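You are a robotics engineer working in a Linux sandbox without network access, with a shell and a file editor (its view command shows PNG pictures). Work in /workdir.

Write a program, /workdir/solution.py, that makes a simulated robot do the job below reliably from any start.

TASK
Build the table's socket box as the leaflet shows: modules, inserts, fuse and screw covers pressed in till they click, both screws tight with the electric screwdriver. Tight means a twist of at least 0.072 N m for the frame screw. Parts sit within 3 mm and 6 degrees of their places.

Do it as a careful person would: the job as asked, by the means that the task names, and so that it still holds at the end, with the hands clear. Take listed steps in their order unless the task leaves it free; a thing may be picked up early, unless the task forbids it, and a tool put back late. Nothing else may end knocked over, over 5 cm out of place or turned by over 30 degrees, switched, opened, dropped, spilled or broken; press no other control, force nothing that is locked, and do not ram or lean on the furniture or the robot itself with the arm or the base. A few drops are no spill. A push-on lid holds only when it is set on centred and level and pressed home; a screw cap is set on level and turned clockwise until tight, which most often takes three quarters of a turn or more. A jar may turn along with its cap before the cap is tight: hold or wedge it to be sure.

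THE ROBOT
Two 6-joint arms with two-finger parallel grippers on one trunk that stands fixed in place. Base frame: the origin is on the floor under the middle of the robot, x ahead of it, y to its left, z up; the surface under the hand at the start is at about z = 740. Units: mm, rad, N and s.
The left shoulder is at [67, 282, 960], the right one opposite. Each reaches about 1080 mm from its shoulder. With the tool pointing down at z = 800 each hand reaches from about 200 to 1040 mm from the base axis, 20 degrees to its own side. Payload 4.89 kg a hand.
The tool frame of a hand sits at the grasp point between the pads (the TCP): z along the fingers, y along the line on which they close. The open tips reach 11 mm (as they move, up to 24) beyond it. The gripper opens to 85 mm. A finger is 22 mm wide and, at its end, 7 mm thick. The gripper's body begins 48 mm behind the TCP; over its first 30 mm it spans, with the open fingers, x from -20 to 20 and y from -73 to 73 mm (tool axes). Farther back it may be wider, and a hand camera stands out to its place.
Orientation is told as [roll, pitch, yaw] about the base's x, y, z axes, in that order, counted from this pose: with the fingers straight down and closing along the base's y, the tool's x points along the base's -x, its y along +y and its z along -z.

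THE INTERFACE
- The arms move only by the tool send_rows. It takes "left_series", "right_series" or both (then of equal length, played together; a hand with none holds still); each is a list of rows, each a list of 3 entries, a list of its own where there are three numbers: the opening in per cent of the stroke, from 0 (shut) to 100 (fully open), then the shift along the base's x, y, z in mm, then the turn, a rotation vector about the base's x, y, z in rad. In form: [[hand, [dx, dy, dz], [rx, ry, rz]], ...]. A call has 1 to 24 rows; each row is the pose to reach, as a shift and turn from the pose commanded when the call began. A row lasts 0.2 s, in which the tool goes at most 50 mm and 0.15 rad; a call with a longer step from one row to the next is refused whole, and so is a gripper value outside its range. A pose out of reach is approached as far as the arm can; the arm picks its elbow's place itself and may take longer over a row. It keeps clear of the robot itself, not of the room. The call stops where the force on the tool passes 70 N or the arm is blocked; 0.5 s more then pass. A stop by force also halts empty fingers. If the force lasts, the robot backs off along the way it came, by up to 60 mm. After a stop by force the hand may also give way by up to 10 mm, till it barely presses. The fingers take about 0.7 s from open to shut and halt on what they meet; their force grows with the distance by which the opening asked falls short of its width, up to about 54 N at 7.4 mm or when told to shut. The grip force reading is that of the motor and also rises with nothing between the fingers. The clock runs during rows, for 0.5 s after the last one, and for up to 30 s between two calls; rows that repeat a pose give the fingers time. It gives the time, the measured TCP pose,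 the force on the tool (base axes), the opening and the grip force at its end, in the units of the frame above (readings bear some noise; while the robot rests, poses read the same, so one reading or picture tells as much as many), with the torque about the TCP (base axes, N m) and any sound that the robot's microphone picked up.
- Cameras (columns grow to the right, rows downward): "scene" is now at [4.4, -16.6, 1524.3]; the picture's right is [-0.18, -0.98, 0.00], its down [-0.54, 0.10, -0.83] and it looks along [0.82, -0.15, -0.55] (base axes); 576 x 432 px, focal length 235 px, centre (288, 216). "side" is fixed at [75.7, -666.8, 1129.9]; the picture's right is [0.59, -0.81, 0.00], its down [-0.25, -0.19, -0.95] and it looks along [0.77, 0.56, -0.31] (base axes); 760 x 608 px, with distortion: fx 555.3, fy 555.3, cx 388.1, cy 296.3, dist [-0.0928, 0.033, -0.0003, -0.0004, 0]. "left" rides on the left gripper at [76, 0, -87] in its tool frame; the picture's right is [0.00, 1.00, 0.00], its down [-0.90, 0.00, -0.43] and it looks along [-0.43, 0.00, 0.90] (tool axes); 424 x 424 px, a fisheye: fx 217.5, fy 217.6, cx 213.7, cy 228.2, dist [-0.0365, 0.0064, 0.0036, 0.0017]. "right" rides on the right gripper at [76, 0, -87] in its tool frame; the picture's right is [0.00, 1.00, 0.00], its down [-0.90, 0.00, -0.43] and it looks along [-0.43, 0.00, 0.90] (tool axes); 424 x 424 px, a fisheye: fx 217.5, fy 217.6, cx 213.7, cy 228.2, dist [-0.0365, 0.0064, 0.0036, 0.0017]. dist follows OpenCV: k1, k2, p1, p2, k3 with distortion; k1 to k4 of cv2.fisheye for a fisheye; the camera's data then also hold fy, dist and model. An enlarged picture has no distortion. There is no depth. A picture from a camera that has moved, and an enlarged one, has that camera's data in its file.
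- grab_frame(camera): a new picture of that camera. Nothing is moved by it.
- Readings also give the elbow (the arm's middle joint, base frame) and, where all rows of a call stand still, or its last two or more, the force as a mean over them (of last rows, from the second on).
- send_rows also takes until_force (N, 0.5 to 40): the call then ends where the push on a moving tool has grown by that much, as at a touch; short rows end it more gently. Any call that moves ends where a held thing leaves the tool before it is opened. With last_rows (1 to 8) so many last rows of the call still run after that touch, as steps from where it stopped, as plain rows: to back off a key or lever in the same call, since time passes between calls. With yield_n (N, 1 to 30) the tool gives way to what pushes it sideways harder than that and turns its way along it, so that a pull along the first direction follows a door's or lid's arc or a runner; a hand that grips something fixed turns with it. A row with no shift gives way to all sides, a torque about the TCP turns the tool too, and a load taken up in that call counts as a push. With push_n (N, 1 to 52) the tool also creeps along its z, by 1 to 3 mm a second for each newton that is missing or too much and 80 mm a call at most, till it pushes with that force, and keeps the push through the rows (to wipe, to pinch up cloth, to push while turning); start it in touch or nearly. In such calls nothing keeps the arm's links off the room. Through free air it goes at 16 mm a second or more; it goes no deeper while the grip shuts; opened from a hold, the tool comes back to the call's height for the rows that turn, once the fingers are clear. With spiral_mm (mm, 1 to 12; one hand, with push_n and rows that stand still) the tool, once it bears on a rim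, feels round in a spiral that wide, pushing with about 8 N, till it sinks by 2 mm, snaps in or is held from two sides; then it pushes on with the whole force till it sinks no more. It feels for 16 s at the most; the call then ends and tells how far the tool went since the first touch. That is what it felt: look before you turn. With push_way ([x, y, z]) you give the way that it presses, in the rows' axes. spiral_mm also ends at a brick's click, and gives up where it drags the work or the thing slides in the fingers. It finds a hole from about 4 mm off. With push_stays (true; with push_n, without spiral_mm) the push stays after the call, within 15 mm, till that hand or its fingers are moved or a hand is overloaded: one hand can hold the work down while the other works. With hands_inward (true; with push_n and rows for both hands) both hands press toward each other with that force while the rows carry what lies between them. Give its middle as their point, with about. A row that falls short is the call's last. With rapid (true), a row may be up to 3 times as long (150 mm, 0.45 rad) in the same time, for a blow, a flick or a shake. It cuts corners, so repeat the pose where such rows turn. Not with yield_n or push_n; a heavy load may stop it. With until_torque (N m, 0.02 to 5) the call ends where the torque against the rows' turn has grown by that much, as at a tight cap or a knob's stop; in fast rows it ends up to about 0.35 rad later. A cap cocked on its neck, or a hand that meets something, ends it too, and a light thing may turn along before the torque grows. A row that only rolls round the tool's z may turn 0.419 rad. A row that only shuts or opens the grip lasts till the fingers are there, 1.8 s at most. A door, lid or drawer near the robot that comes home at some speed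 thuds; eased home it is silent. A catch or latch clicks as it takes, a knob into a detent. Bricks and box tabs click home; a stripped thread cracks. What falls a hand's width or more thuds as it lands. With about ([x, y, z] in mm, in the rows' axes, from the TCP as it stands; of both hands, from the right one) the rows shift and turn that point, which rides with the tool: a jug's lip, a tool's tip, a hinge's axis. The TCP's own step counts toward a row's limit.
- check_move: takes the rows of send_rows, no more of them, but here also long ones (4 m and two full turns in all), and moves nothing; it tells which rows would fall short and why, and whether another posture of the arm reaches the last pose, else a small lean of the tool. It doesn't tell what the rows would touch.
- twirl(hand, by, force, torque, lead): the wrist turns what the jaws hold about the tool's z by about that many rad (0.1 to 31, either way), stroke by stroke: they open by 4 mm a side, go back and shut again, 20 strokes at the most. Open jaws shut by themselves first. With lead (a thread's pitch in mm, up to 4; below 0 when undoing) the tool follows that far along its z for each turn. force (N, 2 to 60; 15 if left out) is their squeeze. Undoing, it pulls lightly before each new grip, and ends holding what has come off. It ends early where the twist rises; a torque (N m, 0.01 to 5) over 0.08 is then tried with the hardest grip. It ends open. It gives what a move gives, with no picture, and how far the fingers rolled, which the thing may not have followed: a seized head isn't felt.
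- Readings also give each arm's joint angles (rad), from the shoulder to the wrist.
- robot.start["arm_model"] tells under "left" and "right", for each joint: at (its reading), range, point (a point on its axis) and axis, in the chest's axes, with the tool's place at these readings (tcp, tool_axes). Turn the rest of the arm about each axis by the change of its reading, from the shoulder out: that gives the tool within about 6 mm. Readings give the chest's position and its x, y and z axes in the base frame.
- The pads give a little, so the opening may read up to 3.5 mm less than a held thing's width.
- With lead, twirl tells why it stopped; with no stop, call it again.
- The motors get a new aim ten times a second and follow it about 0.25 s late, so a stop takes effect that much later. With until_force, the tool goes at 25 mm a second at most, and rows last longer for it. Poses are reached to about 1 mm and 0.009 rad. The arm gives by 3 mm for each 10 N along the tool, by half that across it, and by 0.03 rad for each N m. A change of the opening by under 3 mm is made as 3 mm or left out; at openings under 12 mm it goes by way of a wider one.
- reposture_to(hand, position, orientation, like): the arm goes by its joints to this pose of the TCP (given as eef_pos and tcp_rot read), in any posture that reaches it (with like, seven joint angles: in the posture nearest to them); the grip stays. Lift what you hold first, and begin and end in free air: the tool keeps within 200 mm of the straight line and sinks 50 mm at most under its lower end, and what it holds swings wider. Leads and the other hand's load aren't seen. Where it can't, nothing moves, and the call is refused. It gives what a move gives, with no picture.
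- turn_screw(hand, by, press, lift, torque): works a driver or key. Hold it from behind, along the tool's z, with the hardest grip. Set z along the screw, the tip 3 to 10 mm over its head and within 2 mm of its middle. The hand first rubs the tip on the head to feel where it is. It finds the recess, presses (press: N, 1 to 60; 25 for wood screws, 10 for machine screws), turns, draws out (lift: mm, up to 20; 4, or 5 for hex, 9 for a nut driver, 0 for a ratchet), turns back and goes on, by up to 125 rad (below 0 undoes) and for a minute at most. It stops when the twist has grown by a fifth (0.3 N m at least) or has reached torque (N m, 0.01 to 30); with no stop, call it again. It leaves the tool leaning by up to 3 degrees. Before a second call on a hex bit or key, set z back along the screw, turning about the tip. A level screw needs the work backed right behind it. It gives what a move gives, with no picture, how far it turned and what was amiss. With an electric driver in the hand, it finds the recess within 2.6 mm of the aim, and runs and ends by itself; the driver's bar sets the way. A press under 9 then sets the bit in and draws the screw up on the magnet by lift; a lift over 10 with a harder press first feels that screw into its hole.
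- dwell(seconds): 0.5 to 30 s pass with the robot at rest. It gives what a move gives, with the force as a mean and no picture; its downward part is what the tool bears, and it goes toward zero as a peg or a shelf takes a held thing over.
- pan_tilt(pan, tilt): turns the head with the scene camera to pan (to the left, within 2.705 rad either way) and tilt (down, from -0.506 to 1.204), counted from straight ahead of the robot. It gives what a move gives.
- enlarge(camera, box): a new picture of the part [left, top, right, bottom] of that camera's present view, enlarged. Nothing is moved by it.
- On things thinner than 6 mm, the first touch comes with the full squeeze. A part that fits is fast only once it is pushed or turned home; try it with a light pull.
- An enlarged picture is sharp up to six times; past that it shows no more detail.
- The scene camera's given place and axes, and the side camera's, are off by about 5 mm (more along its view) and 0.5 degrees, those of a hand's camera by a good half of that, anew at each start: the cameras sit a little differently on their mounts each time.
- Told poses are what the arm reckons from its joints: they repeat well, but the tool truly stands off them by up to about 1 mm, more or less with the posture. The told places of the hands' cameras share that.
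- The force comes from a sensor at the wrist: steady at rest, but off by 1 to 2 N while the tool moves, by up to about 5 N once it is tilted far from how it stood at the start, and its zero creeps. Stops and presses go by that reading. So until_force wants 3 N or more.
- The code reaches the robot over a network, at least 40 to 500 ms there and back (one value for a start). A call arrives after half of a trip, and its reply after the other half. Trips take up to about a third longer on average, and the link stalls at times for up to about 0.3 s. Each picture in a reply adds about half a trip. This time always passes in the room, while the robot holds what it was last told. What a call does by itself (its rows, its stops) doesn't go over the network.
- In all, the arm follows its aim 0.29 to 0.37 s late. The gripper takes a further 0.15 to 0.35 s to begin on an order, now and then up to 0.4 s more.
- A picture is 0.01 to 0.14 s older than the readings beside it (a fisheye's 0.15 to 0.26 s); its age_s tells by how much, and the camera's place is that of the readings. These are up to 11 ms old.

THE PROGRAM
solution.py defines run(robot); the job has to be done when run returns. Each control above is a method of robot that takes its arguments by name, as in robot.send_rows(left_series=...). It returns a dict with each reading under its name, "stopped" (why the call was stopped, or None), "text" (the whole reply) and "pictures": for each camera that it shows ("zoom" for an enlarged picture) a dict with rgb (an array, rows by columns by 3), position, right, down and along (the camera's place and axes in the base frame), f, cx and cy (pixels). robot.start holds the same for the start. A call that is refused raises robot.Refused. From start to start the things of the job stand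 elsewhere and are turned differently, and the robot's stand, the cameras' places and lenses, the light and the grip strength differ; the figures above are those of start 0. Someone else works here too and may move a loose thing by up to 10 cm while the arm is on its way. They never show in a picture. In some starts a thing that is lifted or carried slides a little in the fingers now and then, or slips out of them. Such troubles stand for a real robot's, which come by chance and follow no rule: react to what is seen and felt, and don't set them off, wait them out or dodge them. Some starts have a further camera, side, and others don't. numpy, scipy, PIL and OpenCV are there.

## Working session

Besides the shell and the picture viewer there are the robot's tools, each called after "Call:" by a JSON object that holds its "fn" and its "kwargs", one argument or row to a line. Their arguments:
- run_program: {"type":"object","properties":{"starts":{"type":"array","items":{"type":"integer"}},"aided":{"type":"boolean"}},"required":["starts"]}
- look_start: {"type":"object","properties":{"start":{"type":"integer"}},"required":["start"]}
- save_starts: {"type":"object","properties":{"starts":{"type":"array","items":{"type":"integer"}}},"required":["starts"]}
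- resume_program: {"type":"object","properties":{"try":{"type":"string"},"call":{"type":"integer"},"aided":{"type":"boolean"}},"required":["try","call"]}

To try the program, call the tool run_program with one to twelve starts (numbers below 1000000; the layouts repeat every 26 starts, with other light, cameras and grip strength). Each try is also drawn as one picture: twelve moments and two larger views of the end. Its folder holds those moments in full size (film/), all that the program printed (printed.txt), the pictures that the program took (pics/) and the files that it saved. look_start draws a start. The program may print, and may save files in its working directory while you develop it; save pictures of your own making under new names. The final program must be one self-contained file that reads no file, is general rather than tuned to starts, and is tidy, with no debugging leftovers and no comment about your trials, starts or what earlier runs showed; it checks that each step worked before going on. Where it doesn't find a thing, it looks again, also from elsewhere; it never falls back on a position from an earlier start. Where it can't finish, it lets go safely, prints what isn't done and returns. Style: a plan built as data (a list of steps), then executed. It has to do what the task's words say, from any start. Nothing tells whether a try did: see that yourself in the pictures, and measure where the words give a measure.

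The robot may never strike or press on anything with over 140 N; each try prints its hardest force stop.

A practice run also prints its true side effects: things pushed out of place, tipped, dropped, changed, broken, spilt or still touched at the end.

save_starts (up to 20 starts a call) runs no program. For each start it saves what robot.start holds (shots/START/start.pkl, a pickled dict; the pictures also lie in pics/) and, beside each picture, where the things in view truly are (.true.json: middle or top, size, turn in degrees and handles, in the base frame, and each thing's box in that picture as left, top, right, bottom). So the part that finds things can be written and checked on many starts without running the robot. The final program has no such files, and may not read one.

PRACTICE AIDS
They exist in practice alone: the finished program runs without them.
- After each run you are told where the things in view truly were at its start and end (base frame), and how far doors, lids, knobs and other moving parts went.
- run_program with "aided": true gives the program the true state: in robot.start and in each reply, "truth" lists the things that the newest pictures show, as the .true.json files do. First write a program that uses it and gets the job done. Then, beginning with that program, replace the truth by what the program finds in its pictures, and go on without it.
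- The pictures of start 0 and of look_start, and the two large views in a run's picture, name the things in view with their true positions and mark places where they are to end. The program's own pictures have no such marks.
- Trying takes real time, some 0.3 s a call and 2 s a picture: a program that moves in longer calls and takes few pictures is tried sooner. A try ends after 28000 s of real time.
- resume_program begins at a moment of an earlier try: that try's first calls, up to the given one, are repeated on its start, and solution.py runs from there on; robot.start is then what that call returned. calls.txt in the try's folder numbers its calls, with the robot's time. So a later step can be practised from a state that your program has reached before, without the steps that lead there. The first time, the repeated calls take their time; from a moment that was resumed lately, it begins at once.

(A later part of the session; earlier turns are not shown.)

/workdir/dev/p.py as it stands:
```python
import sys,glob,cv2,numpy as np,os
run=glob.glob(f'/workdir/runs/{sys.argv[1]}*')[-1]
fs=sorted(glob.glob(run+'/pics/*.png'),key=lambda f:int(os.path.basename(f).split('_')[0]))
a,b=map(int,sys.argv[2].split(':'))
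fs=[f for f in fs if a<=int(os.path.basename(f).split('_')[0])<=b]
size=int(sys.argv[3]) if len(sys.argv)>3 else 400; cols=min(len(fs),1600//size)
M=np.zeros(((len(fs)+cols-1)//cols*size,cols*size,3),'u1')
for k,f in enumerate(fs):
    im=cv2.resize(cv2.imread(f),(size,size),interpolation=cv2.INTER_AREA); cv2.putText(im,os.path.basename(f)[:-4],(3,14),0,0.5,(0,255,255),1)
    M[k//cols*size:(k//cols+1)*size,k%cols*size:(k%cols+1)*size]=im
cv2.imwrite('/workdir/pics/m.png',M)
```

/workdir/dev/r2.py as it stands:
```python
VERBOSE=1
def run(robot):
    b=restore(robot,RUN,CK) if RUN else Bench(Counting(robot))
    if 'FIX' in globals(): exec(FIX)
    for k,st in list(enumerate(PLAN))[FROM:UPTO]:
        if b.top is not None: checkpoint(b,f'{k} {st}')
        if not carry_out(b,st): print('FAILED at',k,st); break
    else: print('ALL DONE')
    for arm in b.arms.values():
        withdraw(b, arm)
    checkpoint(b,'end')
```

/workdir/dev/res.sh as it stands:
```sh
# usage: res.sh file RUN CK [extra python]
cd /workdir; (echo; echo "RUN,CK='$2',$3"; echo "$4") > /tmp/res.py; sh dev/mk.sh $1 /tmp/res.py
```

View /workdir/pics/m.png

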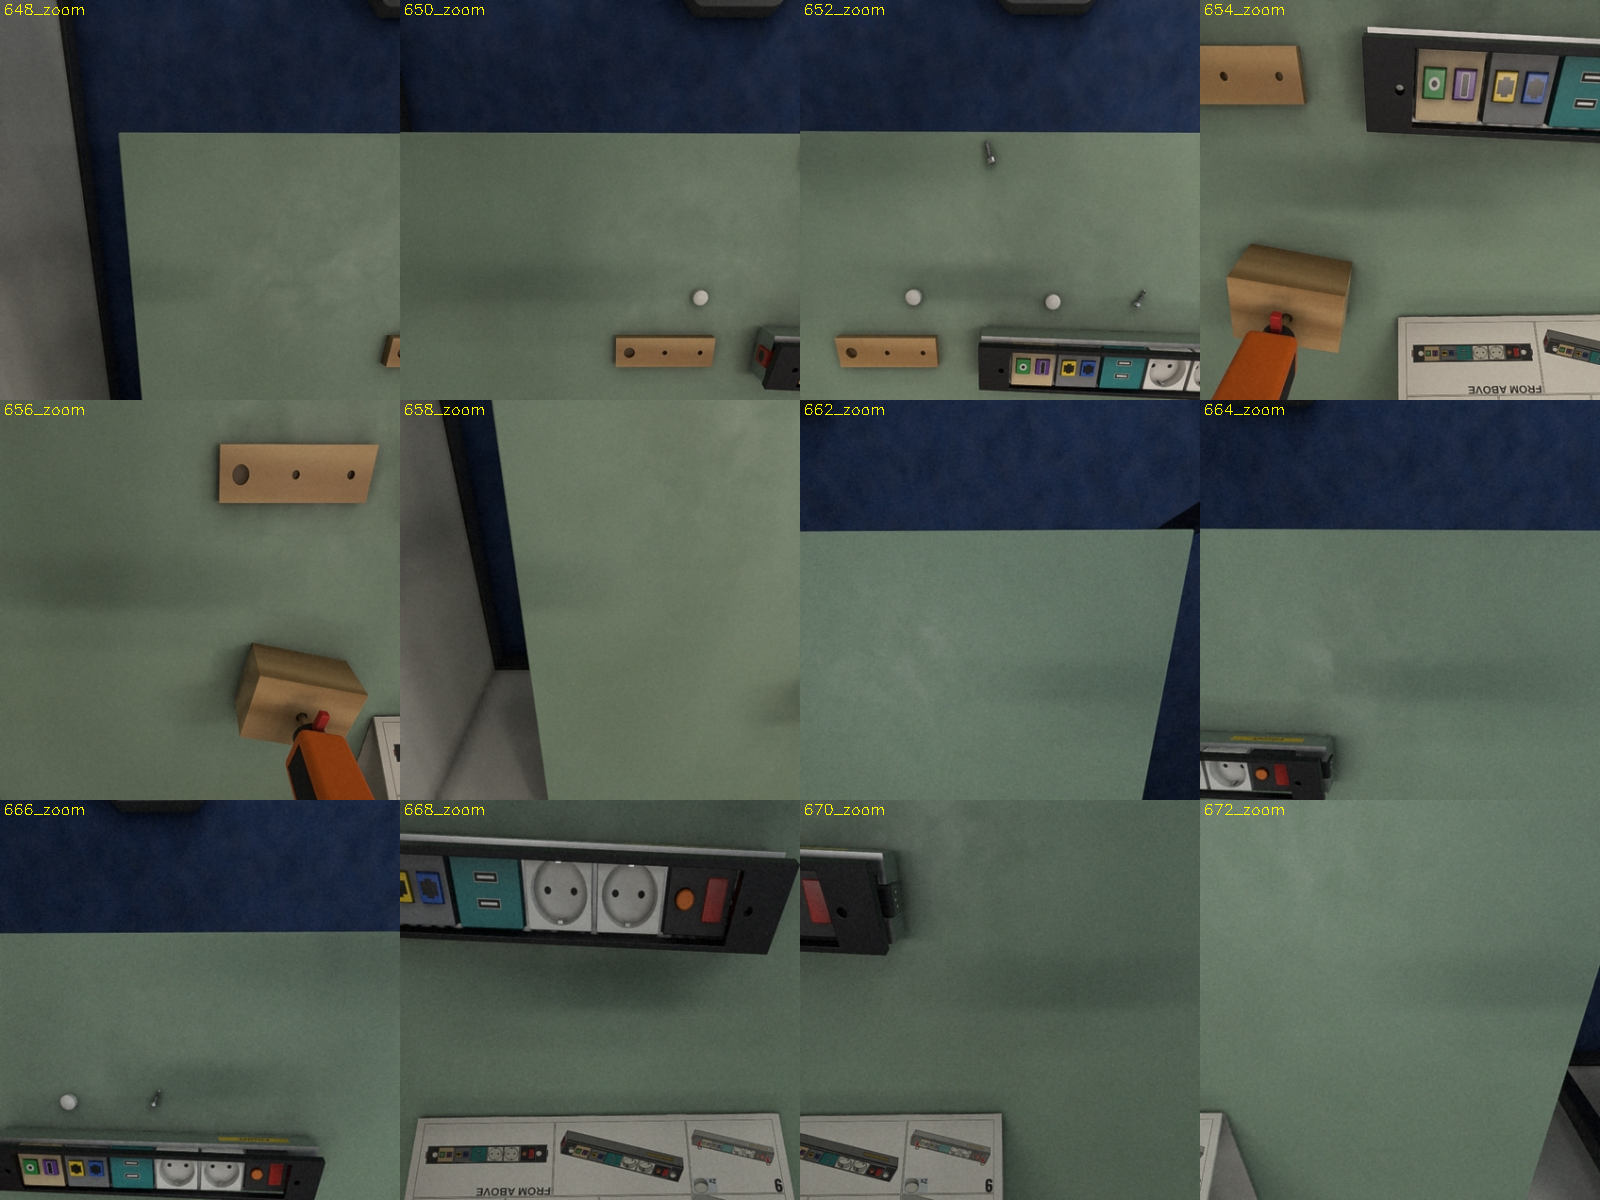

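```bash
cd /workdir && ls runs/068_start61/pics | grep png | tail -100 | tr '\n' ' '; python3 dev/p.py 068_start61 330:420 320
```

```text
047_zoom.png 053_zoom.png 062_zoom.png 080_zoom.png 087_zoom.png 096_zoom.png 113_zoom.png 117_zoom.png 127_zoom.png 144_zoom.png 149_zoom.png 157_zoom.png 173_zoom.png 177_zoom.png 185_zoom.png 200_zoom.png 204_zoom.png 212_zoom.png 227_zoom.png 229_zoom.png 235_zoom.png 246_zoom.png 257_zoom.png 271_zoom.png 277_zoom.png 281_zoom.png 290_zoom.png 305_zoom.png 308_zoom.png 315_zoom.png 329_zoom.png 331_zoom.png 333_zoom.png 335_zoom.png 337_zoom.png 339_zoom.png 343_zoom.png 345_zoom.png 348_zoom.png 350_zoom.png 352_zoom.png 354_zoom.png 356_zoom.png 359_zoom.png 363_zoom.png 367_zoom.png 370_zoom.png 373_zoom.png 380_zoom.png 390_zoom.png 392_zoom.png 403_zoom.png 424_zoom.png 426_zoom.png 428_zoom.png 430_zoom.png 432_zoom.png 434_zoom.png 438_zoom.png 440_zoom.png 442_zoom.png 444_zoom.png 447_zoom.png 449_zoom.png 457_zoom.png 459_zoom.png 461_zoom.png 463_zoom.png 465_zoom.png 467_zoom.png 472_zoom.png 474_zoom.png 476_zoom.png 478_zoom.png 480_zoom.png 482_zoom.png 490_zoom.png 492_zoom.png 494_zoom.png 496_zoom.png 498_zoom.png 500_zoom.png 505_zoom.png 507_zoom.png 509_zoom.png 511_zoom.png 513_zoom.png 515_zoom.png 523_zoom.png 525_zoom.png 527_zoom.png 530_zoom.png 532_zoom.png 534_zoom.png 538_zoom.png 540_zoom.png 542_zoom.png 544_zoom.png 546_zoom.png 548_zoom.png 
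```

View /workdir/pics/m.png

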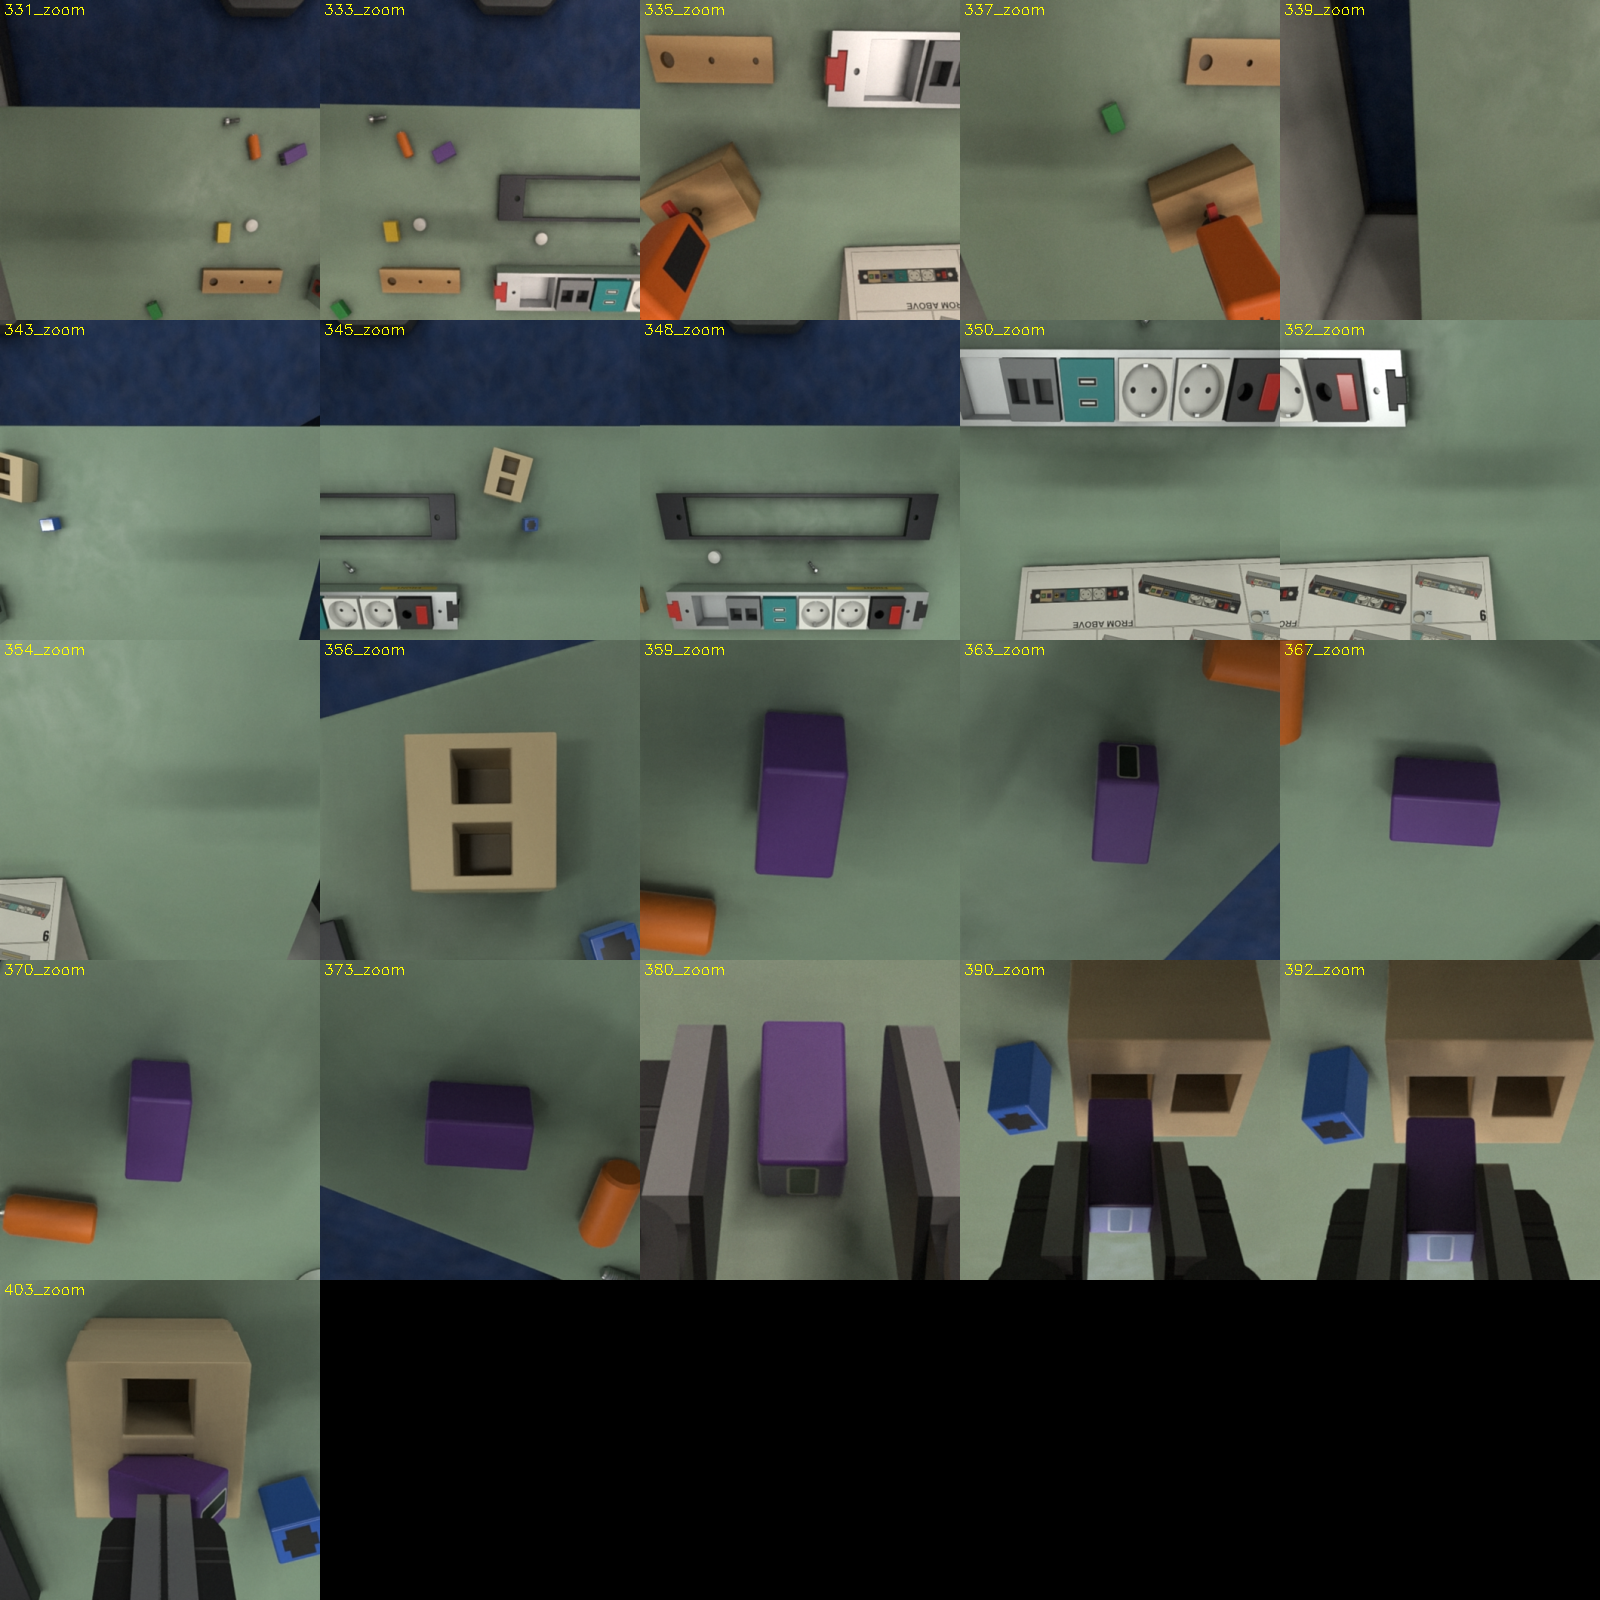

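```bash
cd /workdir && cp solution.py dev/final_068.py && sh dev/res.sh dev/r2.py '' 0 "FROM,UPTO=0,15; OFFSETS=(0,0); VERBOSE=1" && cat src/05_dev.py && sed -n 1,240p src/20_robot.py
```

```text
VERBOSE = 1
DEBUG = []
def note(text, level=1):
    if level <= VERBOSE: print(text)
def describe(m):
    def lean(t): return round(math.degrees(math.acos(min(1,-t[2,2])))*(1 if t[2,0]>=0 else -1))
    return f"{m.side[0]} w{m.grasp.widths:.0f} {lean(m.source@m.grasp.tools)}>{lean(m.target@m.grasp.tools)} c{m.cost:.1f}"+("" if m.arrives else f" via {m.target[:2,3].round(0)} z{m.target[2,2]:.0f}")
SHOTS = []
def shot(label, view, shape, guess, place):
    import pickle
    p = view.picture
    im = cv2.resize((255 * (p.rgb / 255.) ** 0.75).astype('u1'), None, fx=1.5, fy=1.5, interpolation=cv2.INTER_CUBIC)
    pts, ac, w = view.outline(shape, place)
    for q, ww in zip(p.project(pts), w):
        cv2.circle(im, tuple(np.round(((q + .5) * 1.5 - .5) * 8).astype(int)), 7, (255, 255, 0) if ww > 0.5 else (0, 255, 255), -1, cv2.LINE_AA, 3)
    im = np.ascontiguousarray(im[::-1, ::-1]); n = len(SHOTS); SHOTS.append(label)
    cv2.putText(im, f'{n} {label}', (4, 22), 0, 0.75, (0, 255, 255), 2)
    cv2.imwrite(f'd{n:03d}.jpg', im[:, :, ::-1], [cv2.IMWRITE_JPEG_QUALITY, 85])
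    pickle.dump(dict(label=label, picture=dict(rgb=p.rgb, place=p.place, f=p.f, centre=p.centre, tool=p.tool, opening=p.opening, table=p.table),
                     blockers=(view.blockers.poses, view.blockers.halves), edges=shape.edges.astype('f4'), spots=shape.spots.astype('f4'), colours=shape.colours,
                     boxes=(shape.boxes.poses, shape.boxes.halves), guess=guess, place=place), open(f'd{n:03d}.pkl', 'wb'))
    return n
def note(text, level=1):
    open('trace.txt', 'a').write(text + '\n')
    if level <= VERBOSE: print(text)
def trace(arm, goal, rows, options):
    note(f"      {arm.side[0]} n{len(rows)} d{np.round(rows[-1][1], 1)} at {arm.tool[:3, 3].round(1)} err {(arm.tool - goal)[:3, 3].round(2)} {(1000 * turn_vector(arm.tool[:3, :3] @ goal[:3, :3].T)).round(0)} F{arm.force.round(0)} w{arm.opening} {options or ''} {arm.stopped or ''} {[l for l in arm.text.splitlines() if l.startswith('heard')] or ''}", 9)
class Counting:
    def __init__(s, robot, n=0): s._r, s.n, s.start, s.Refused, s.last = robot, n, robot.start, robot.Refused, robot.start
    def __getattr__(s, name):
        f = getattr(s._r, name)
        def g(**k):
            r = f(**k); s.n += 1; s.last = r
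            for t in r.get('truth') or []: TRUTH[t['name'] + str(t.get('id', ''))] = t
            return r
        return g
TRUTH = {}
def checkpoint(b, label):
    import pickle
    n = b.arms['left'].robot.n
    st = dict(things={k: (None if t.base is None else getattr(t.base, 'name', None) or t.base.side, t.seat) for k, t in b.things.items()},
              arms={s: {k: (v.name if k == 'held' and v else v) for k, v in a.__dict__.items() if k != 'robot'} for s, a in b.arms.items()},
              on_table=b.top.on_table, n=n, head=dict(b.head.whole.__dict__), flags={k: {f: v for f, v in t.__dict__.items() if f not in ('kind', 'base', 'seat')} for k, t in b.things.items()})
    pickle.dump(st, open(f'ck{n}.pkl', 'wb')); note(f'ck {n} {label}', 2)
def restore(robot, run, n):
    import pickle, glob
    st = pickle.load(open(glob.glob(f"/workdir/runs/{run}/ck{n}.pkl")[-1], 'rb'))
    robot = Counting(robot, n)
    b = Bench.__new__(Bench); b.things = {k: Thing(k) for k in THINGS}; b.arms = {}
    for s, d in st['arms'].items():
        a = b.arms[s] = Arm.__new__(Arm); a.__dict__.update(d); a.robot = robot; a.heard = ''; a.torque = getattr(a, 'torque', np.zeros(3)); a.held = a.held and b.things[a.held]
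    for k, (base, seat) in st['things'].items():
        b[k].base, b[k].seat = base and (b.things.get(base) or b.arms[base]), seat
    for k, f in st.get('flags', {}).items(): b[k].__dict__.update(f)
    import re
    lay = int(re.search(r'start(\d+)', run).group(1))
    b.head = Head.__new__(Head); b.head.robot = robot
    if 'head' in st: b.head.whole = st['head']
    else:
        lens = pickle.load(open(f'/workdir/shots/{lay}/start.pkl', 'rb'))['pictures']['scene']
        b.head.whole = Picture(np.asarray(lens["rgb"]), camera_place(lens), lens["f"], np.array([lens["cx"], lens["cy"]]))
    if isinstance(b.head.whole, dict): b.head.whole = Picture(**b.head.whole)
    b.top = TopView.__new__(TopView); b.top.on_table = st['on_table']
    return b
def true_of(arm, thing, place):
    ts = arm.robot.last.get('truth') or []
    ts = [t for t in ts if 'centre' in t]
    if not ts: return ''
    t = min(ts, key=lambda t: np.linalg.norm(np.array(t['centre']) - place[:3, 3]))
    d = np.array(t['centre']) - place[:3, 3]
    return f"true-est {d.round(1)} tilt {t.get('tilt')}/{np.degrees(np.arccos(np.clip(place[2, 2], -1, 1))):.0f}" if np.linalg.norm(d) < 25 else ''


# ----------------------------------------------------------------------------
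# The robot: kinematics, body, motion and cameras
# ----------------------------------------------------------------------------

SIDES = {"right": 1.0, "left": -1.0}
ARM_BASE = np.array([60.0, -420.0, 960.0])      # of the right arm; the left is its mirror image
UPPER_ARM, FOREARM, SIDE_STEP, WRIST_LINK, TOOL_LENGTH = 425.0, 392.0, 134.0, 100.0, 242.0
MAX_STRETCH, MAX_ROLL = 808.0, 2.95
STROKE, PAD_HALF = 85.0, 11.0


def tip_length(opening):
    """How far the finger tips reach beyond the TCP at this opening."""
    return math.sqrt(57.15 ** 2 - (opening / 2 - 5.5) ** 2) - 32.3


class Posture:
    """The arm's posture for one or many tool poses, elbow up and wrist ahead."""

    def __init__(self, side, tools):
        flip = np.array([1, SIDES[side], 1])
        pointing, back = tools[..., :3, 2] * flip, tools[..., :3, 0] * flip
        wrist = tools[..., :3, 3] * flip - TOOL_LENGTH * pointing - ARM_BASE
        radius = np.maximum(np.hypot(wrist[..., 0], wrist[..., 1]), SIDE_STEP + 1)
        swing = np.arctan2(wrist[..., 1], wrist[..., 0]) - np.arcsin(SIDE_STEP / radius)
        ahead, inward = heading(swing), heading(swing + math.pi / 2)
        link = unit(np.cross(pointing, inward))
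        knuckle = wrist - WRIST_LINK * link
        out, up = (knuckle * ahead).sum(-1), knuckle[..., 2]
        self.stretch = np.hypot(out, up)
        cosine = (UPPER_ARM ** 2 + self.stretch ** 2 - FOREARM ** 2) / (2 * UPPER_ARM * self.stretch)
        lift = np.arctan2(up, out) + np.arccos(np.clip(cosine, -1, 1))
        elbow = UPPER_ARM * (np.cos(lift)[..., None] * ahead + np.sin(lift)[..., None] * Z)
        self.roll = np.arctan2(-(back * np.cross(pointing, link)).sum(-1), -(back * link).sum(-1))
        pitch = np.arctan2(link[..., 2], (link * ahead).sum(-1))
        self.ok = ((self.stretch < MAX_STRETCH) & (out > 180) & (np.abs(self.roll) < MAX_ROLL)
                   & (np.abs((pointing * inward).sum(-1)) < 0.9) & (pitch > -1.1) & (pitch < 1.5))
        forearm_end = knuckle - SIDE_STEP * inward
        joints = [wrist, wrist - 30 * pointing, wrist - 50 * link, knuckle + 25 * inward,
                  knuckle - 20 * inward, knuckle - 75 * inward]
        joints += [forearm_end + (elbow - forearm_end) * k for k in (0, 0.12, 0.24, 0.36, 0.5)]
        self.centres = (np.stack(joints, -2) + ARM_BASE) * flip
        self.radii = np.array([45, 45, 45, 50, 50, 50, 52, 50, 50, 50, 50.0])


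def rolled_tools(side, positions, pointings, rolls):
    """Tool poses from their places, the way they point and the last joint's angle."""
    pointings = unit(pointings)
    tools = pose(positions, tool_axes(np.cross(pointings, X + 0.3 * Z), pointings))
    extra = (rolls - Posture(side, tools).roll) * SIDES[side]
    return tools @ pose(axes=turn(extra[..., None] * Z))


@lru_cache(None)
def hand_balls(opening):
    """The gripper as balls (x, y, z, radius) in the tool frame; the first 28 are the pads."""
    half, tip, balls = opening / 2, tip_length(opening), []
    for sign in (-1, 1):
        for y in (half + 1.5, half + 5.5):
            balls += [(x, sign * y, tip - 1.5, 1.5) for x in (-9.9, 0, 9.9)]
            balls += [(x, sign * y, tip - z, 1.5) for x in (-9.9, 9.9) for z in (10, 20)]
    crank = 0.56 - math.asin((half - 5.5) / 57.15)
    coupler = np.linspace((half + 25.5, tip - 51), (30.6 + 31.8 * math.cos(crank), 31.8 * math.sin(crank) - 83.3), 5)
    for sign in (-1, 1):
        balls += [(x, sign * (half + 8), tip - z, 5) for x in (-5, 5) for z in (11, 21, 31)]
        balls += [(x, sign * (half + 7.5), tip - 44.5, 8) for x in (-13, 0, 13)]
        balls += [(x, sign * y, z, 10) for x in (-7, 7) for y, z in coupler]
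    balls += [(0, 0, -72, 24), (0, -24, -80, 22), (0, 24, -80, 22), (-42, 0, -98, 21)]
    balls += [(0, 0, z, 42) for z in (-128, -160, -195)]
    balls += [(82, 0, -98, 23), (52, 0, -113, 12)]
    return np.array(balls, float)


@dataclass
class Picture:
    """An undistorted picture; `place` is the camera's pose (x right, y down, z along)."""
    rgb: np.ndarray
    place: np.ndarray
    f: float
    centre: np.ndarray
    tool: np.ndarray = None         # the pose and opening of the hand that took it
    opening: float = STROKE
    table: np.ndarray = None        # the table's colour as this camera sees it
    cache: dict = field(default_factory=dict)

    @property
    def eye(self):
        return self.place[:3, 3]

    def project(self, points):
        local = (np.asarray(points, float) - self.eye) @ self.place[:3, :3]
        return self.f * local[..., :2] / np.maximum(local[..., 2:], 1.0) + self.centre

    def inside(self, pixels, border=3):
        size = np.array(self.rgb.shape[1::-1])
        return ((pixels >= border) & (pixels < size - 1 - border)).all(-1)

    def scale(self, point):
        """Pixels to the millimetre at this point."""
        return self.f / max((point - self.eye) @ self.place[:3, 2], 1.0)


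def ask(robot, control, **arguments):
    try:
        return getattr(robot, control)(**arguments)
    except robot.Refused as refusal:
        raise Trouble(f"{control} was refused ({refusal})") from None


def camera_place(data):
    axes = np.stack([data["right"], data["down"], data["along"]], 1)
    return pose(data["position"], Rotation.from_matrix(axes).as_matrix())


class Arm:
    """One arm, with its gripper and its camera."""

    def __init__(self, robot, side):
        self.robot, self.side = robot, side
        self.lens = robot.start["pictures"][side]
        self.asked_opening = STROKE
        self.heard = ""
        self._read(robot.start)
        self.aim, self.readings = self.tool, 1
        self.mount = inverse(self.tool) @ camera_place(self.lens)
        self.camera_fix = np.eye(4)         # from the told to the true place of the camera
        self.table = None                   # the table's colour as this camera sees it
        self.held = None                    # the thing between the fingers

    @property
    def place(self):
        return self.tool

    def _read(self, reply):
        get = lambda name: reply[f"{self.side}_{name}"]
        self.tool = pose(get("eef_pos"), Rotation.from_euler("xyz", get("tcp_rot")).as_matrix() @ DOWN)
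        self.force, self.torque = np.array(get("wrist_force")), np.array(get("wrist_torque"))
        self.opening = get("grip_width")
        self.stopped = reply["stopped"]
        self.text = reply["text"]  # dev
        self.heard += "".join(line for line in reply["text"].split("\n") if line.startswith("heard"))

    def send(self, tools, **options):
        """Plays these tool poses as rows; False if the call was stopped."""
        while len(tools):
            part, tools = tools[:20], tools[20:]
            rows = [[round(100 * self.asked_opening / STROKE, 2),
                     (t[:3, 3] - self.aim[:3, 3]).round(3).tolist(),
                     turn_vector(t[:3, :3] @ self.aim[:3, :3].T).round(5).tolist()] for t in part]
            self._read(ask(self.robot, "send_rows", **{f"{self.side}_series": rows}, **options))
            trace(self, part[-1], rows, options)
            # The commanded pose isn't told: the readings since the last stop are averaged for it.
            distance, angle = gap(part[-1], self.tool)
            lost = self.stopped or "push_n" in options or distance > 2.5 or angle > 0.03
            self.readings = 1 if lost else min(self.readings + 1, 6)
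            self.aim = between(part[-1], self.tool, 1 / self.readings)
            if self.stopped and (self.held or "left the tool" not in self.stopped):
                return False
            if self.stopped:        # the hand has only come clear of a thing, and goes on
                tools = [*part[np.argmin([np.dot(gap(t, self.tool), (1, 300)) for t in part]):], *tools]
        return True

    def line(self, goal, step=30.0, **options):
        """Moves straight to the goal, by rows of at most `step` mm."""
        distance, angle = gap(goal, self.aim)
        count = max(1, math.ceil(distance / step), math.ceil(angle / 0.12))
        return self.send([between(self.aim, goal, (k + 1) / count) for k in range(count)] + [goal], **options)

    def reach(self, goal, step=10.0):
        """Moves straight to the goal, also out of a push, in which the arm has given way."""
        for _ in range(10):
            if not self.line(goal, step):
                break
            if gap(goal, self.tool)[0] < 2.5:
                return
        raise Trouble(f"the {self.side} arm did not get through ({self.stopped})")

    def rise(self, height, step=10.0):
        self.reach(shifted(self.aim, height * Z), step)

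    def feel(self, depth, step=1.5, force=4.0):
        """Goes gently down by `depth` mm; True if it touched something on the way."""
        return not self.line(shifted(self.aim, -depth * Z), step, until_force=force)

    def touch(self, depth, step=1.5, force=3.0):
        """The tool's height where it meets something within `depth` mm, felt till that repeats; else None."""
        goal, lowest = shifted(self.aim, -depth * Z), np.inf
        while not self.line(goal, step, until_force=force) or self.tool[2, 3] > goal[2, 3] + 2.5:
            if self.tool[2, 3] > lowest - 0.5:
                return min(lowest, self.tool[2, 3])
            lowest, step = self.tool[2, 3], 0.6
        return None

    def push(self, force, rows=5, **options):
        """Presses straight down with this force."""
        self.send([self.aim] * rows, push_n=force, push_way=[0, 0, -1], **options)

    def grip(self, opening):
        """Opens or shuts the fingers, and gives the width that they come to."""
        self.asked_opening = float(np.clip(opening, 0, STROKE))
        self.send([self.aim])
        return self.opening

    def camera(self, tool):
        return tool @ self.mount @ self.camera_fix

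    def photo(self, point, radius):
        """An enlarged picture of the ball with this radius round the point."""
        local = point_of(inverse(self.camera(self.tool)), point)
        angle = math.atan2(math.hypot(*local[:2]), local[2])
        half = np.clip(self.lens["f"] * math.atan(radius / np.linalg.norm(local)), 36, 110)
        away = min(self.lens["f"] * angle * (1 - 0.035 * angle ** 2), 215 - 1.3 * half)
        spot = away * unit(local[:2]) + [self.lens["cx"], self.lens["cy"]]
        spot = np.clip(spot, half, np.array(self.lens["rgb"].shape[1::-1]) - half)
        box = [int(v) for v in (*(spot - half), *(spot + half))]
        data = ask(self.robot, "enlarge", camera=self.side, box=box)["pictures"]["zoom"]
        return Picture(np.asarray(data["rgb"]), self.camera(self.tool), data["f"],
                       np.array([data["cx"], data["cy"]]) - 0.5, self.tool, self.opening, self.table)


class Head:
    """The head's camera, which is never turned."""

    def __init__(self, robot):
        self.robot, lens = robot, robot.start["pictures"]["scene"]
        self.whole = Picture(np.asarray(lens["rgb"]), camera_place(lens), lens["f"], np.array([lens["cx"], lens["cy"]]))

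    def photo(self, point, arm):
        """An enlarged picture of what lies round the point, where this arm works."""
        half = np.array([44, 33])
        spot = np.clip(self.whole.project(point), half, self.whole.rgb.shape[1::-1] - half)
        box = [int(v) for v in (*(spot - half), *(spot + half))]
        data = ask(self.robot, "enlarge", camera="scene", box=box)["pictures"]["zoom"]
        rgb = np.asarray(data["rgb"])
        return Picture(rgb, camera_place(data), data["f"], np.array([data["cx"], data["cy"]]) - 0.5,
                       arm.tool, arm.opening, np.median(rgb[::4, ::4], (0, 1)) + 3)
```

Call:
{"fn": "run_program", "kwargs": {
  "starts": [61,63],
  "aided": true
}}

```text
start 61: the program ran to its end; ended at 1401 s after 595 calls; force stops 0; side effects: none; picture: runs/069_start61/film.png
truly, at the start (base frame, mm): socket box housing middle [830.0, 100.0, 760.0], turned -90.0 degrees; power inlet middle [900.0, -25.0, 753.0], turned 106.0 degrees; cable grommet middle [683.0, -248.0, 753.0], turned -3.0 degrees; trim frame middle [710.0, 100.0, 745.0], turned -90.0 degrees; switch module middle [766.0, 374.0, 763.0], turned 75.0 degrees; mains module middle [945.0, 163.0, 762.0], turned 178.0 degrees; mains module middle [1033.0, 467.0, 762.0], turned 101.0 degrees; charger module middle [931.0, 34.0, 762.0], turned 171.0 degrees; grey jack carrier middle [672.0, 426.0, 762.0], turned 96.0 degrees; beige jack carrier middle [665.0, 342.0, 762.0], turned -14.0 degrees; blue network insert middle [691.0, -322.0, 747.0], turned -101.0 degrees; yellow network insert middle [754.0, -224.0, 747.0], turned -178.0 degrees; purple video insert middle [680.0, -127.0, 747.0], turned 170.0 degrees; green audio insert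 middle [875.0, -320.0, 747.0], turned 24.0 degrees; fuse carrier middle [643.0, -174.0, 746.0], turned -149.0 degrees; frame screw middle [624.0, -226.0, 743.0], turned 157.0 degrees
truly, at the end (base frame, mm): socket box housing middle [830.0, 100.0, 760.0], turned -90.0 degrees; power inlet middle [830.0, 273.0, 767.0], turned 90.0 degrees; cable grommet middle [831.0, -73.0, 767.0], turned -90.0 degrees; trim frame middle [831.0, 100.0, 785.0], turned -90.0 degrees; switch module middle [830.0, 222.0, 771.0], turned -90.0 degrees; mains module middle [830.0, 173.0, 770.0], turned 90.0 degrees; mains module middle [830.0, 124.0, 770.0], turned 90.0 degrees; charger module middle [830.0, 75.0, 770.0], turned 90.0 degrees; grey jack carrier middle [830.0, 26.0, 770.0], turned -90.0 degrees; beige jack carrier middle [830.0, -23.0, 770.0], turned -90.0 degrees; blue network insert middle [830.0, 37.0, 782.0], turned 92.0 degrees; yellow network insert middle [830.0, 16.0, 782.0], turned -88.0 degrees; purple video insert middle [830.0, -12.0, 782.0], turned -89.0 degrees; green audio insert middle [830.0, -33.0, 782.0], turned -92.0 degrees; fuse carrier middle [830.0, 211.0, 784.0], turned 75.0 degrees; frame screw middle [624.0, -226.0, 743.0], turned 157.0 degrees
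0.1 6.5] 0.6 true-est [-0.2  0.5  1. ] tilt 2/1
  in: touched True sunk 12.7 of 23.8 force [-0.  0.  0.] 
  press left lean 0: first 19.0, at 30 N 0.1 [-7.  3. 24.] heard: snap
charger: l w45 -15>-15 c0.4
  in: touched True sunk 12.1 of 26.6 force [0. 1. 0.] 
  press left lean 0: first 19.6, at 40 N 0.1 [-9.  2. 36.] heard: snap
blue insert: l w17 60>-30 c2.5
  in: touched False sunk 11.0 of 11.1 force [ 1. -0.  1.] 
  nip left w17 stands 4.40 face 0.9
grey carrier: l w45 0>0 c0.1
  in: touched True sunk 4.1 of 29.3 force [ 0.  0. -0.] 
  push 0: sunk 13.7 moved [ 0.1  0.2 -9.6]  
  press left lean 0: first 19.0, at 40 N -1.1 [-7.  5. 36.] heard: snap
purple insert: r w17 -30>60 c3.2 via [ 654. -104.] z1
  #51 held 0.78 [-2.6 -0.1  1.5] -0.0 true-est [ 2.2 -1.   2.2] tilt 1/0
purple insert: l w17 0>0 c0.1
  in: touched False sunk 15.5 of 15.2 force [0. 0. 1.] 
  nip left w17 stands 2.70 face 0.5
beige carrier: l w45 0>0 c0.2
  in: touched True sunk 12.1 of 29.3 force [0. 1. 0.] 
  press left lean 0: first 19.7, at 40 N 0.0 [-10.   6.  36.] heard: snap
fuse: l w12 -30>60 c2.8
  #66 held 0.60 [-0.5 -0.  -0.3] -0.0 true-est [-0.1  0.2 -0.3] tilt 1/0
  in: touched True sunk 7.4 of 9.2 force [-1.  2.  0.] 
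  press left lean 0: first 12.9, at 30 N -1.0 [-8.  3. 28.] heard: snap
blue insert: l w15 0>0 c0.2
  in: touched True sunk 14.0 of 14.8 force [1. 1. 0.] 
  press left lean 0: first 1.2, at 30 N -0.6 [-7.  4. 31.] heard: snap
yellow insert: r w17 0>0 c3.9 via [ 766. -120.] z0
yellow insert: r w17 60>-30 c2.4
  in: touched True sunk 1.4 of 11.9 force [ 2. -1.  0.] 
  push 0: sunk 6.6 moved [ 0.2 -0.2 -5.3]  
  press right lean 0: first 1.4, at 30 N -0.3 [-7. -4. 29.] heard: snap
  #86 round purple insert 0.89 lead 3.5 [-0.   0.  -1.3] true-est [-0.3 -0.2  1.3] tilt 0/0
purple insert: l w17 0>0 c0.2
  in: touched True sunk 1.3 of 14.9 force [-1.  1.  0.] 
  push 0: sunk 14.0 moved [ -0.1  -0.3 -12.7]  
  press left lean 0: first 1.3, at 30 N -0.5 [-7.  4. 30.] heard: snap
green insert: r w17 60>-30 c2.5
  in: touched True sunk -0.7 of 10.5 force [ 2. -1.  1.] 
  push 0: sunk -0.6 moved [ 0.4 -0.1 -0.2]  
  push 3: sunk 13.1 moved [ -1.   -1.4 -13.1]  it sank and bears again, or i 
  press right lean 0: first 1.3, at 30 N -0.2 [-7. -5. 29.] heard: snap
frame: l w56 0>0 c0.7
  in: touched False sunk 11.9 of 12.4 force [-0.  0. -1.] 
  press right lean 0: first -0.7, at 20 N -0.9 [-5. -3. 21.] 
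  press left lean 0: first -0.2, at 20 N -0.3 [-5.  2. 20.] 
ALL DONE

start 63: the program ran to its end; ended at 1110 s after 573 calls; force stops 0; side effects: none; picture: runs/069_start63/film.png
truly, at the start (base frame, mm): socket box housing middle [831.0, 51.0, 760.0], turned -92.0 degrees; power inlet middle [995.0, -2.0, 753.0], turned -53.0 degrees; cable grommet middle [662.0, -221.0, 753.0], turned 67.0 degrees; trim frame middle [675.0, 171.0, 745.0], turned 89.0 degrees; switch module middle [965.0, 292.0, 763.0], turned 137.0 degrees; mains module middle [834.0, 276.0, 762.0], turned 95.0 degrees; mains module middle [998.0, 188.0, 762.0], turned 70.0 degrees; charger module middle [927.0, 488.0, 762.0], turned -50.0 degrees; grey jack carrier middle [739.0, 447.0, 762.0], turned -51.0 degrees; beige jack carrier middle [851.0, 367.0, 762.0], turned -85.0 degrees; blue network insert middle [822.0, -369.0, 747.0], turned 34.0 degrees; yellow network insert middle [922.0, -121.0, 747.0], turned -80.0 degrees; purple video insert middle [772.0, -269.0, 747.0], turned 21.0 degrees; green audio insert middle [722.0, -71.0, 747.0], turned -39.0 degrees; fuse carrier middle [744.0, -329.0, 746.0], turned -92.0 degrees; frame screw middle [627.0, -117.0, 744.0], turned -164.0 degrees
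truly, at the end (base frame, mm): socket box housing middle [831.0, 51.0, 760.0], turned -92.0 degrees; power inlet middle [839.0, 225.0, 767.0], turned 88.0 degrees; cable grommet middle [825.0, -122.0, 767.0], turned -93.0 degrees; trim frame middle [832.0, 52.0, 785.0], turned 88.0 degrees; switch module middle [836.0, 173.0, 771.0], turned -92.0 degrees; mains module middle [832.0, 76.0, 770.0], turned 88.0 degrees; mains module middle [834.0, 124.0, 770.0], turned 88.0 degrees; charger module middle [831.0, 27.0, 770.0], turned -92.0 degrees; grey jack carrier middle [829.0, -22.0, 770.0], turned -92.0 degrees; beige jack carrier middle [827.0, -71.0, 770.0], turned -92.0 degrees; blue network insert middle [829.0, -12.0, 782.0], turned 87.0 degrees; yellow network insert middle [828.0, -33.0, 782.0], turned 87.0 degrees; purple video insert middle [827.0, -61.0, 782.0], turned 88.0 degrees; green audio insert middle [826.0, -82.0, 782.0], turned -93.0 degrees; fuse carrier middle [836.0, 162.0, 784.0], turned -153.0 degrees; frame screw middle [627.0, -117.0, 744.0], turned -164.0 degrees
c0.8
  in: touched True sunk 12.0 of 18.3 force [ 0. -0.  0.] 
  press left lean 0: first 19.0, at 30 N 0.0 [-5.  1. 18.] heard: snap
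mains 2: l w45 0>0 c0.1
  in: touched True sunk 13.1 of 30.3 force [ 0. -0. -1.] 
  press left lean 0: first 19.0, at 30 N -0.7 [-6.  2. 21.] heard: snap
charger: l w45 0>0 c0.1
  in: touched True sunk 12.6 of 28.8 force [ 0. -0.  0.] 
  press left lean 0: first 19.0, at 30 N 0.1 [-5.  3. 24.] heard: snap
blue insert: r w17 -30>60 c2.8 via [ 734. -136.] z1
  #34 held 0.84 [-2.1  0.   1.3] 0.0 true-est [0.9 0.9 2.4] tilt 1/0
blue insert: l w15 0>0 c0.1
  in: touched False sunk 15.3 of 15.0 force [ 0. -0.  0.] 
  nip left w17 stands 3.90 face 0.1
grey carrier: l w45 0>0 c0.2
  in: touched True sunk 13.0 of 29.8 force [0. 0. 1.] 
  press left lean 0: first 18.7, at 30 N -0.4 [-7.  4. 26.] heard: snap
purple insert: r w17 -30>60 c2.8 via [ 734. -136.] z1
  #48 held 0.85 [-1.7  0.1  1. ] 0.0 true-est [ 1.1 -1.9  2.1] tilt 1/0
purple insert: l w15 0>0 c0.1
  in: touched True sunk 3.0 of 16.4 force [ 1.  0. -0.] 
  push 0: sunk 17.1 moved [ -0.5  -0.2 -14.1]  
  nip left w17 stands 3.30 face -0.0
beige carrier: l w45 15>15 c0.3
  in: touched True sunk 3.0 of 26.7 force [ 1. -1.  1.] 
  push 0: sunk 3.1 moved [-0.1  0.  -0.1]  
  push 3: sunk 19.1 moved [  0.    1.2 -16.1] it sank and bears again, or is 
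  press left lean 15: first 12.7, at 30 N -0.5 [-8.  2. 29.] heard: snap
fuse: r w12 60>-30 c2.3
  in: touched False sunk 7.2 of 8.2 force [ 2. -0.  2.] 
  press left lean 0: first 15.5, at 30 N 0.6 [-5.  2. 27.] heard: snap
blue insert: l w17 0>0 c0.2
  in: touched False sunk 14.8 of 15.1 force [ 0. -1.  0.] 
  press left lean 0: first 1.3, at 20 N -0.2 [-2.  2. 18.] heard: snap
yellow insert: l w17 -45>45 c3.0
  in: touched False sunk 11.0 of 10.7 force [-1. -2. -0.] 
  press left lean 15: first 0.9, at 20 N -0.9 [-3. -2. 18.] heard: snap
purple insert: l w15 15>15 c0.4
  in: touched False sunk 12.3 of 12.2 force [ 1.  0. -1.] 
  press left lean 15: first 1.6, at 30 N -0.3 [-4.  4. 30.] heard: snap
green insert: r w17 60>-30 c2.5
  in: touched False sunk 11.1 of 10.9 force [0. 0. 0.] 
  press right lean 0: first 1.0, at 20 N -0.4 [-5. -1. 21.] heard: snap
frame: r w56 0>0 c0.7
  #89 held 0.79 [ 1.  -0.  -1.8] 0.0 true-est [0.6 0.9 1.2] tilt 1/0
  in: touched False sunk 11.0 of 11.4 force [-0.  1. -1.] 
  press left lean 0: first 0.4, at 20 N 0.3 [-6.  1. 20.] 
  press right lean 0: first -0.4, at 20 N -0.5 [-6. -1. 21.] 
ALL DONE
```

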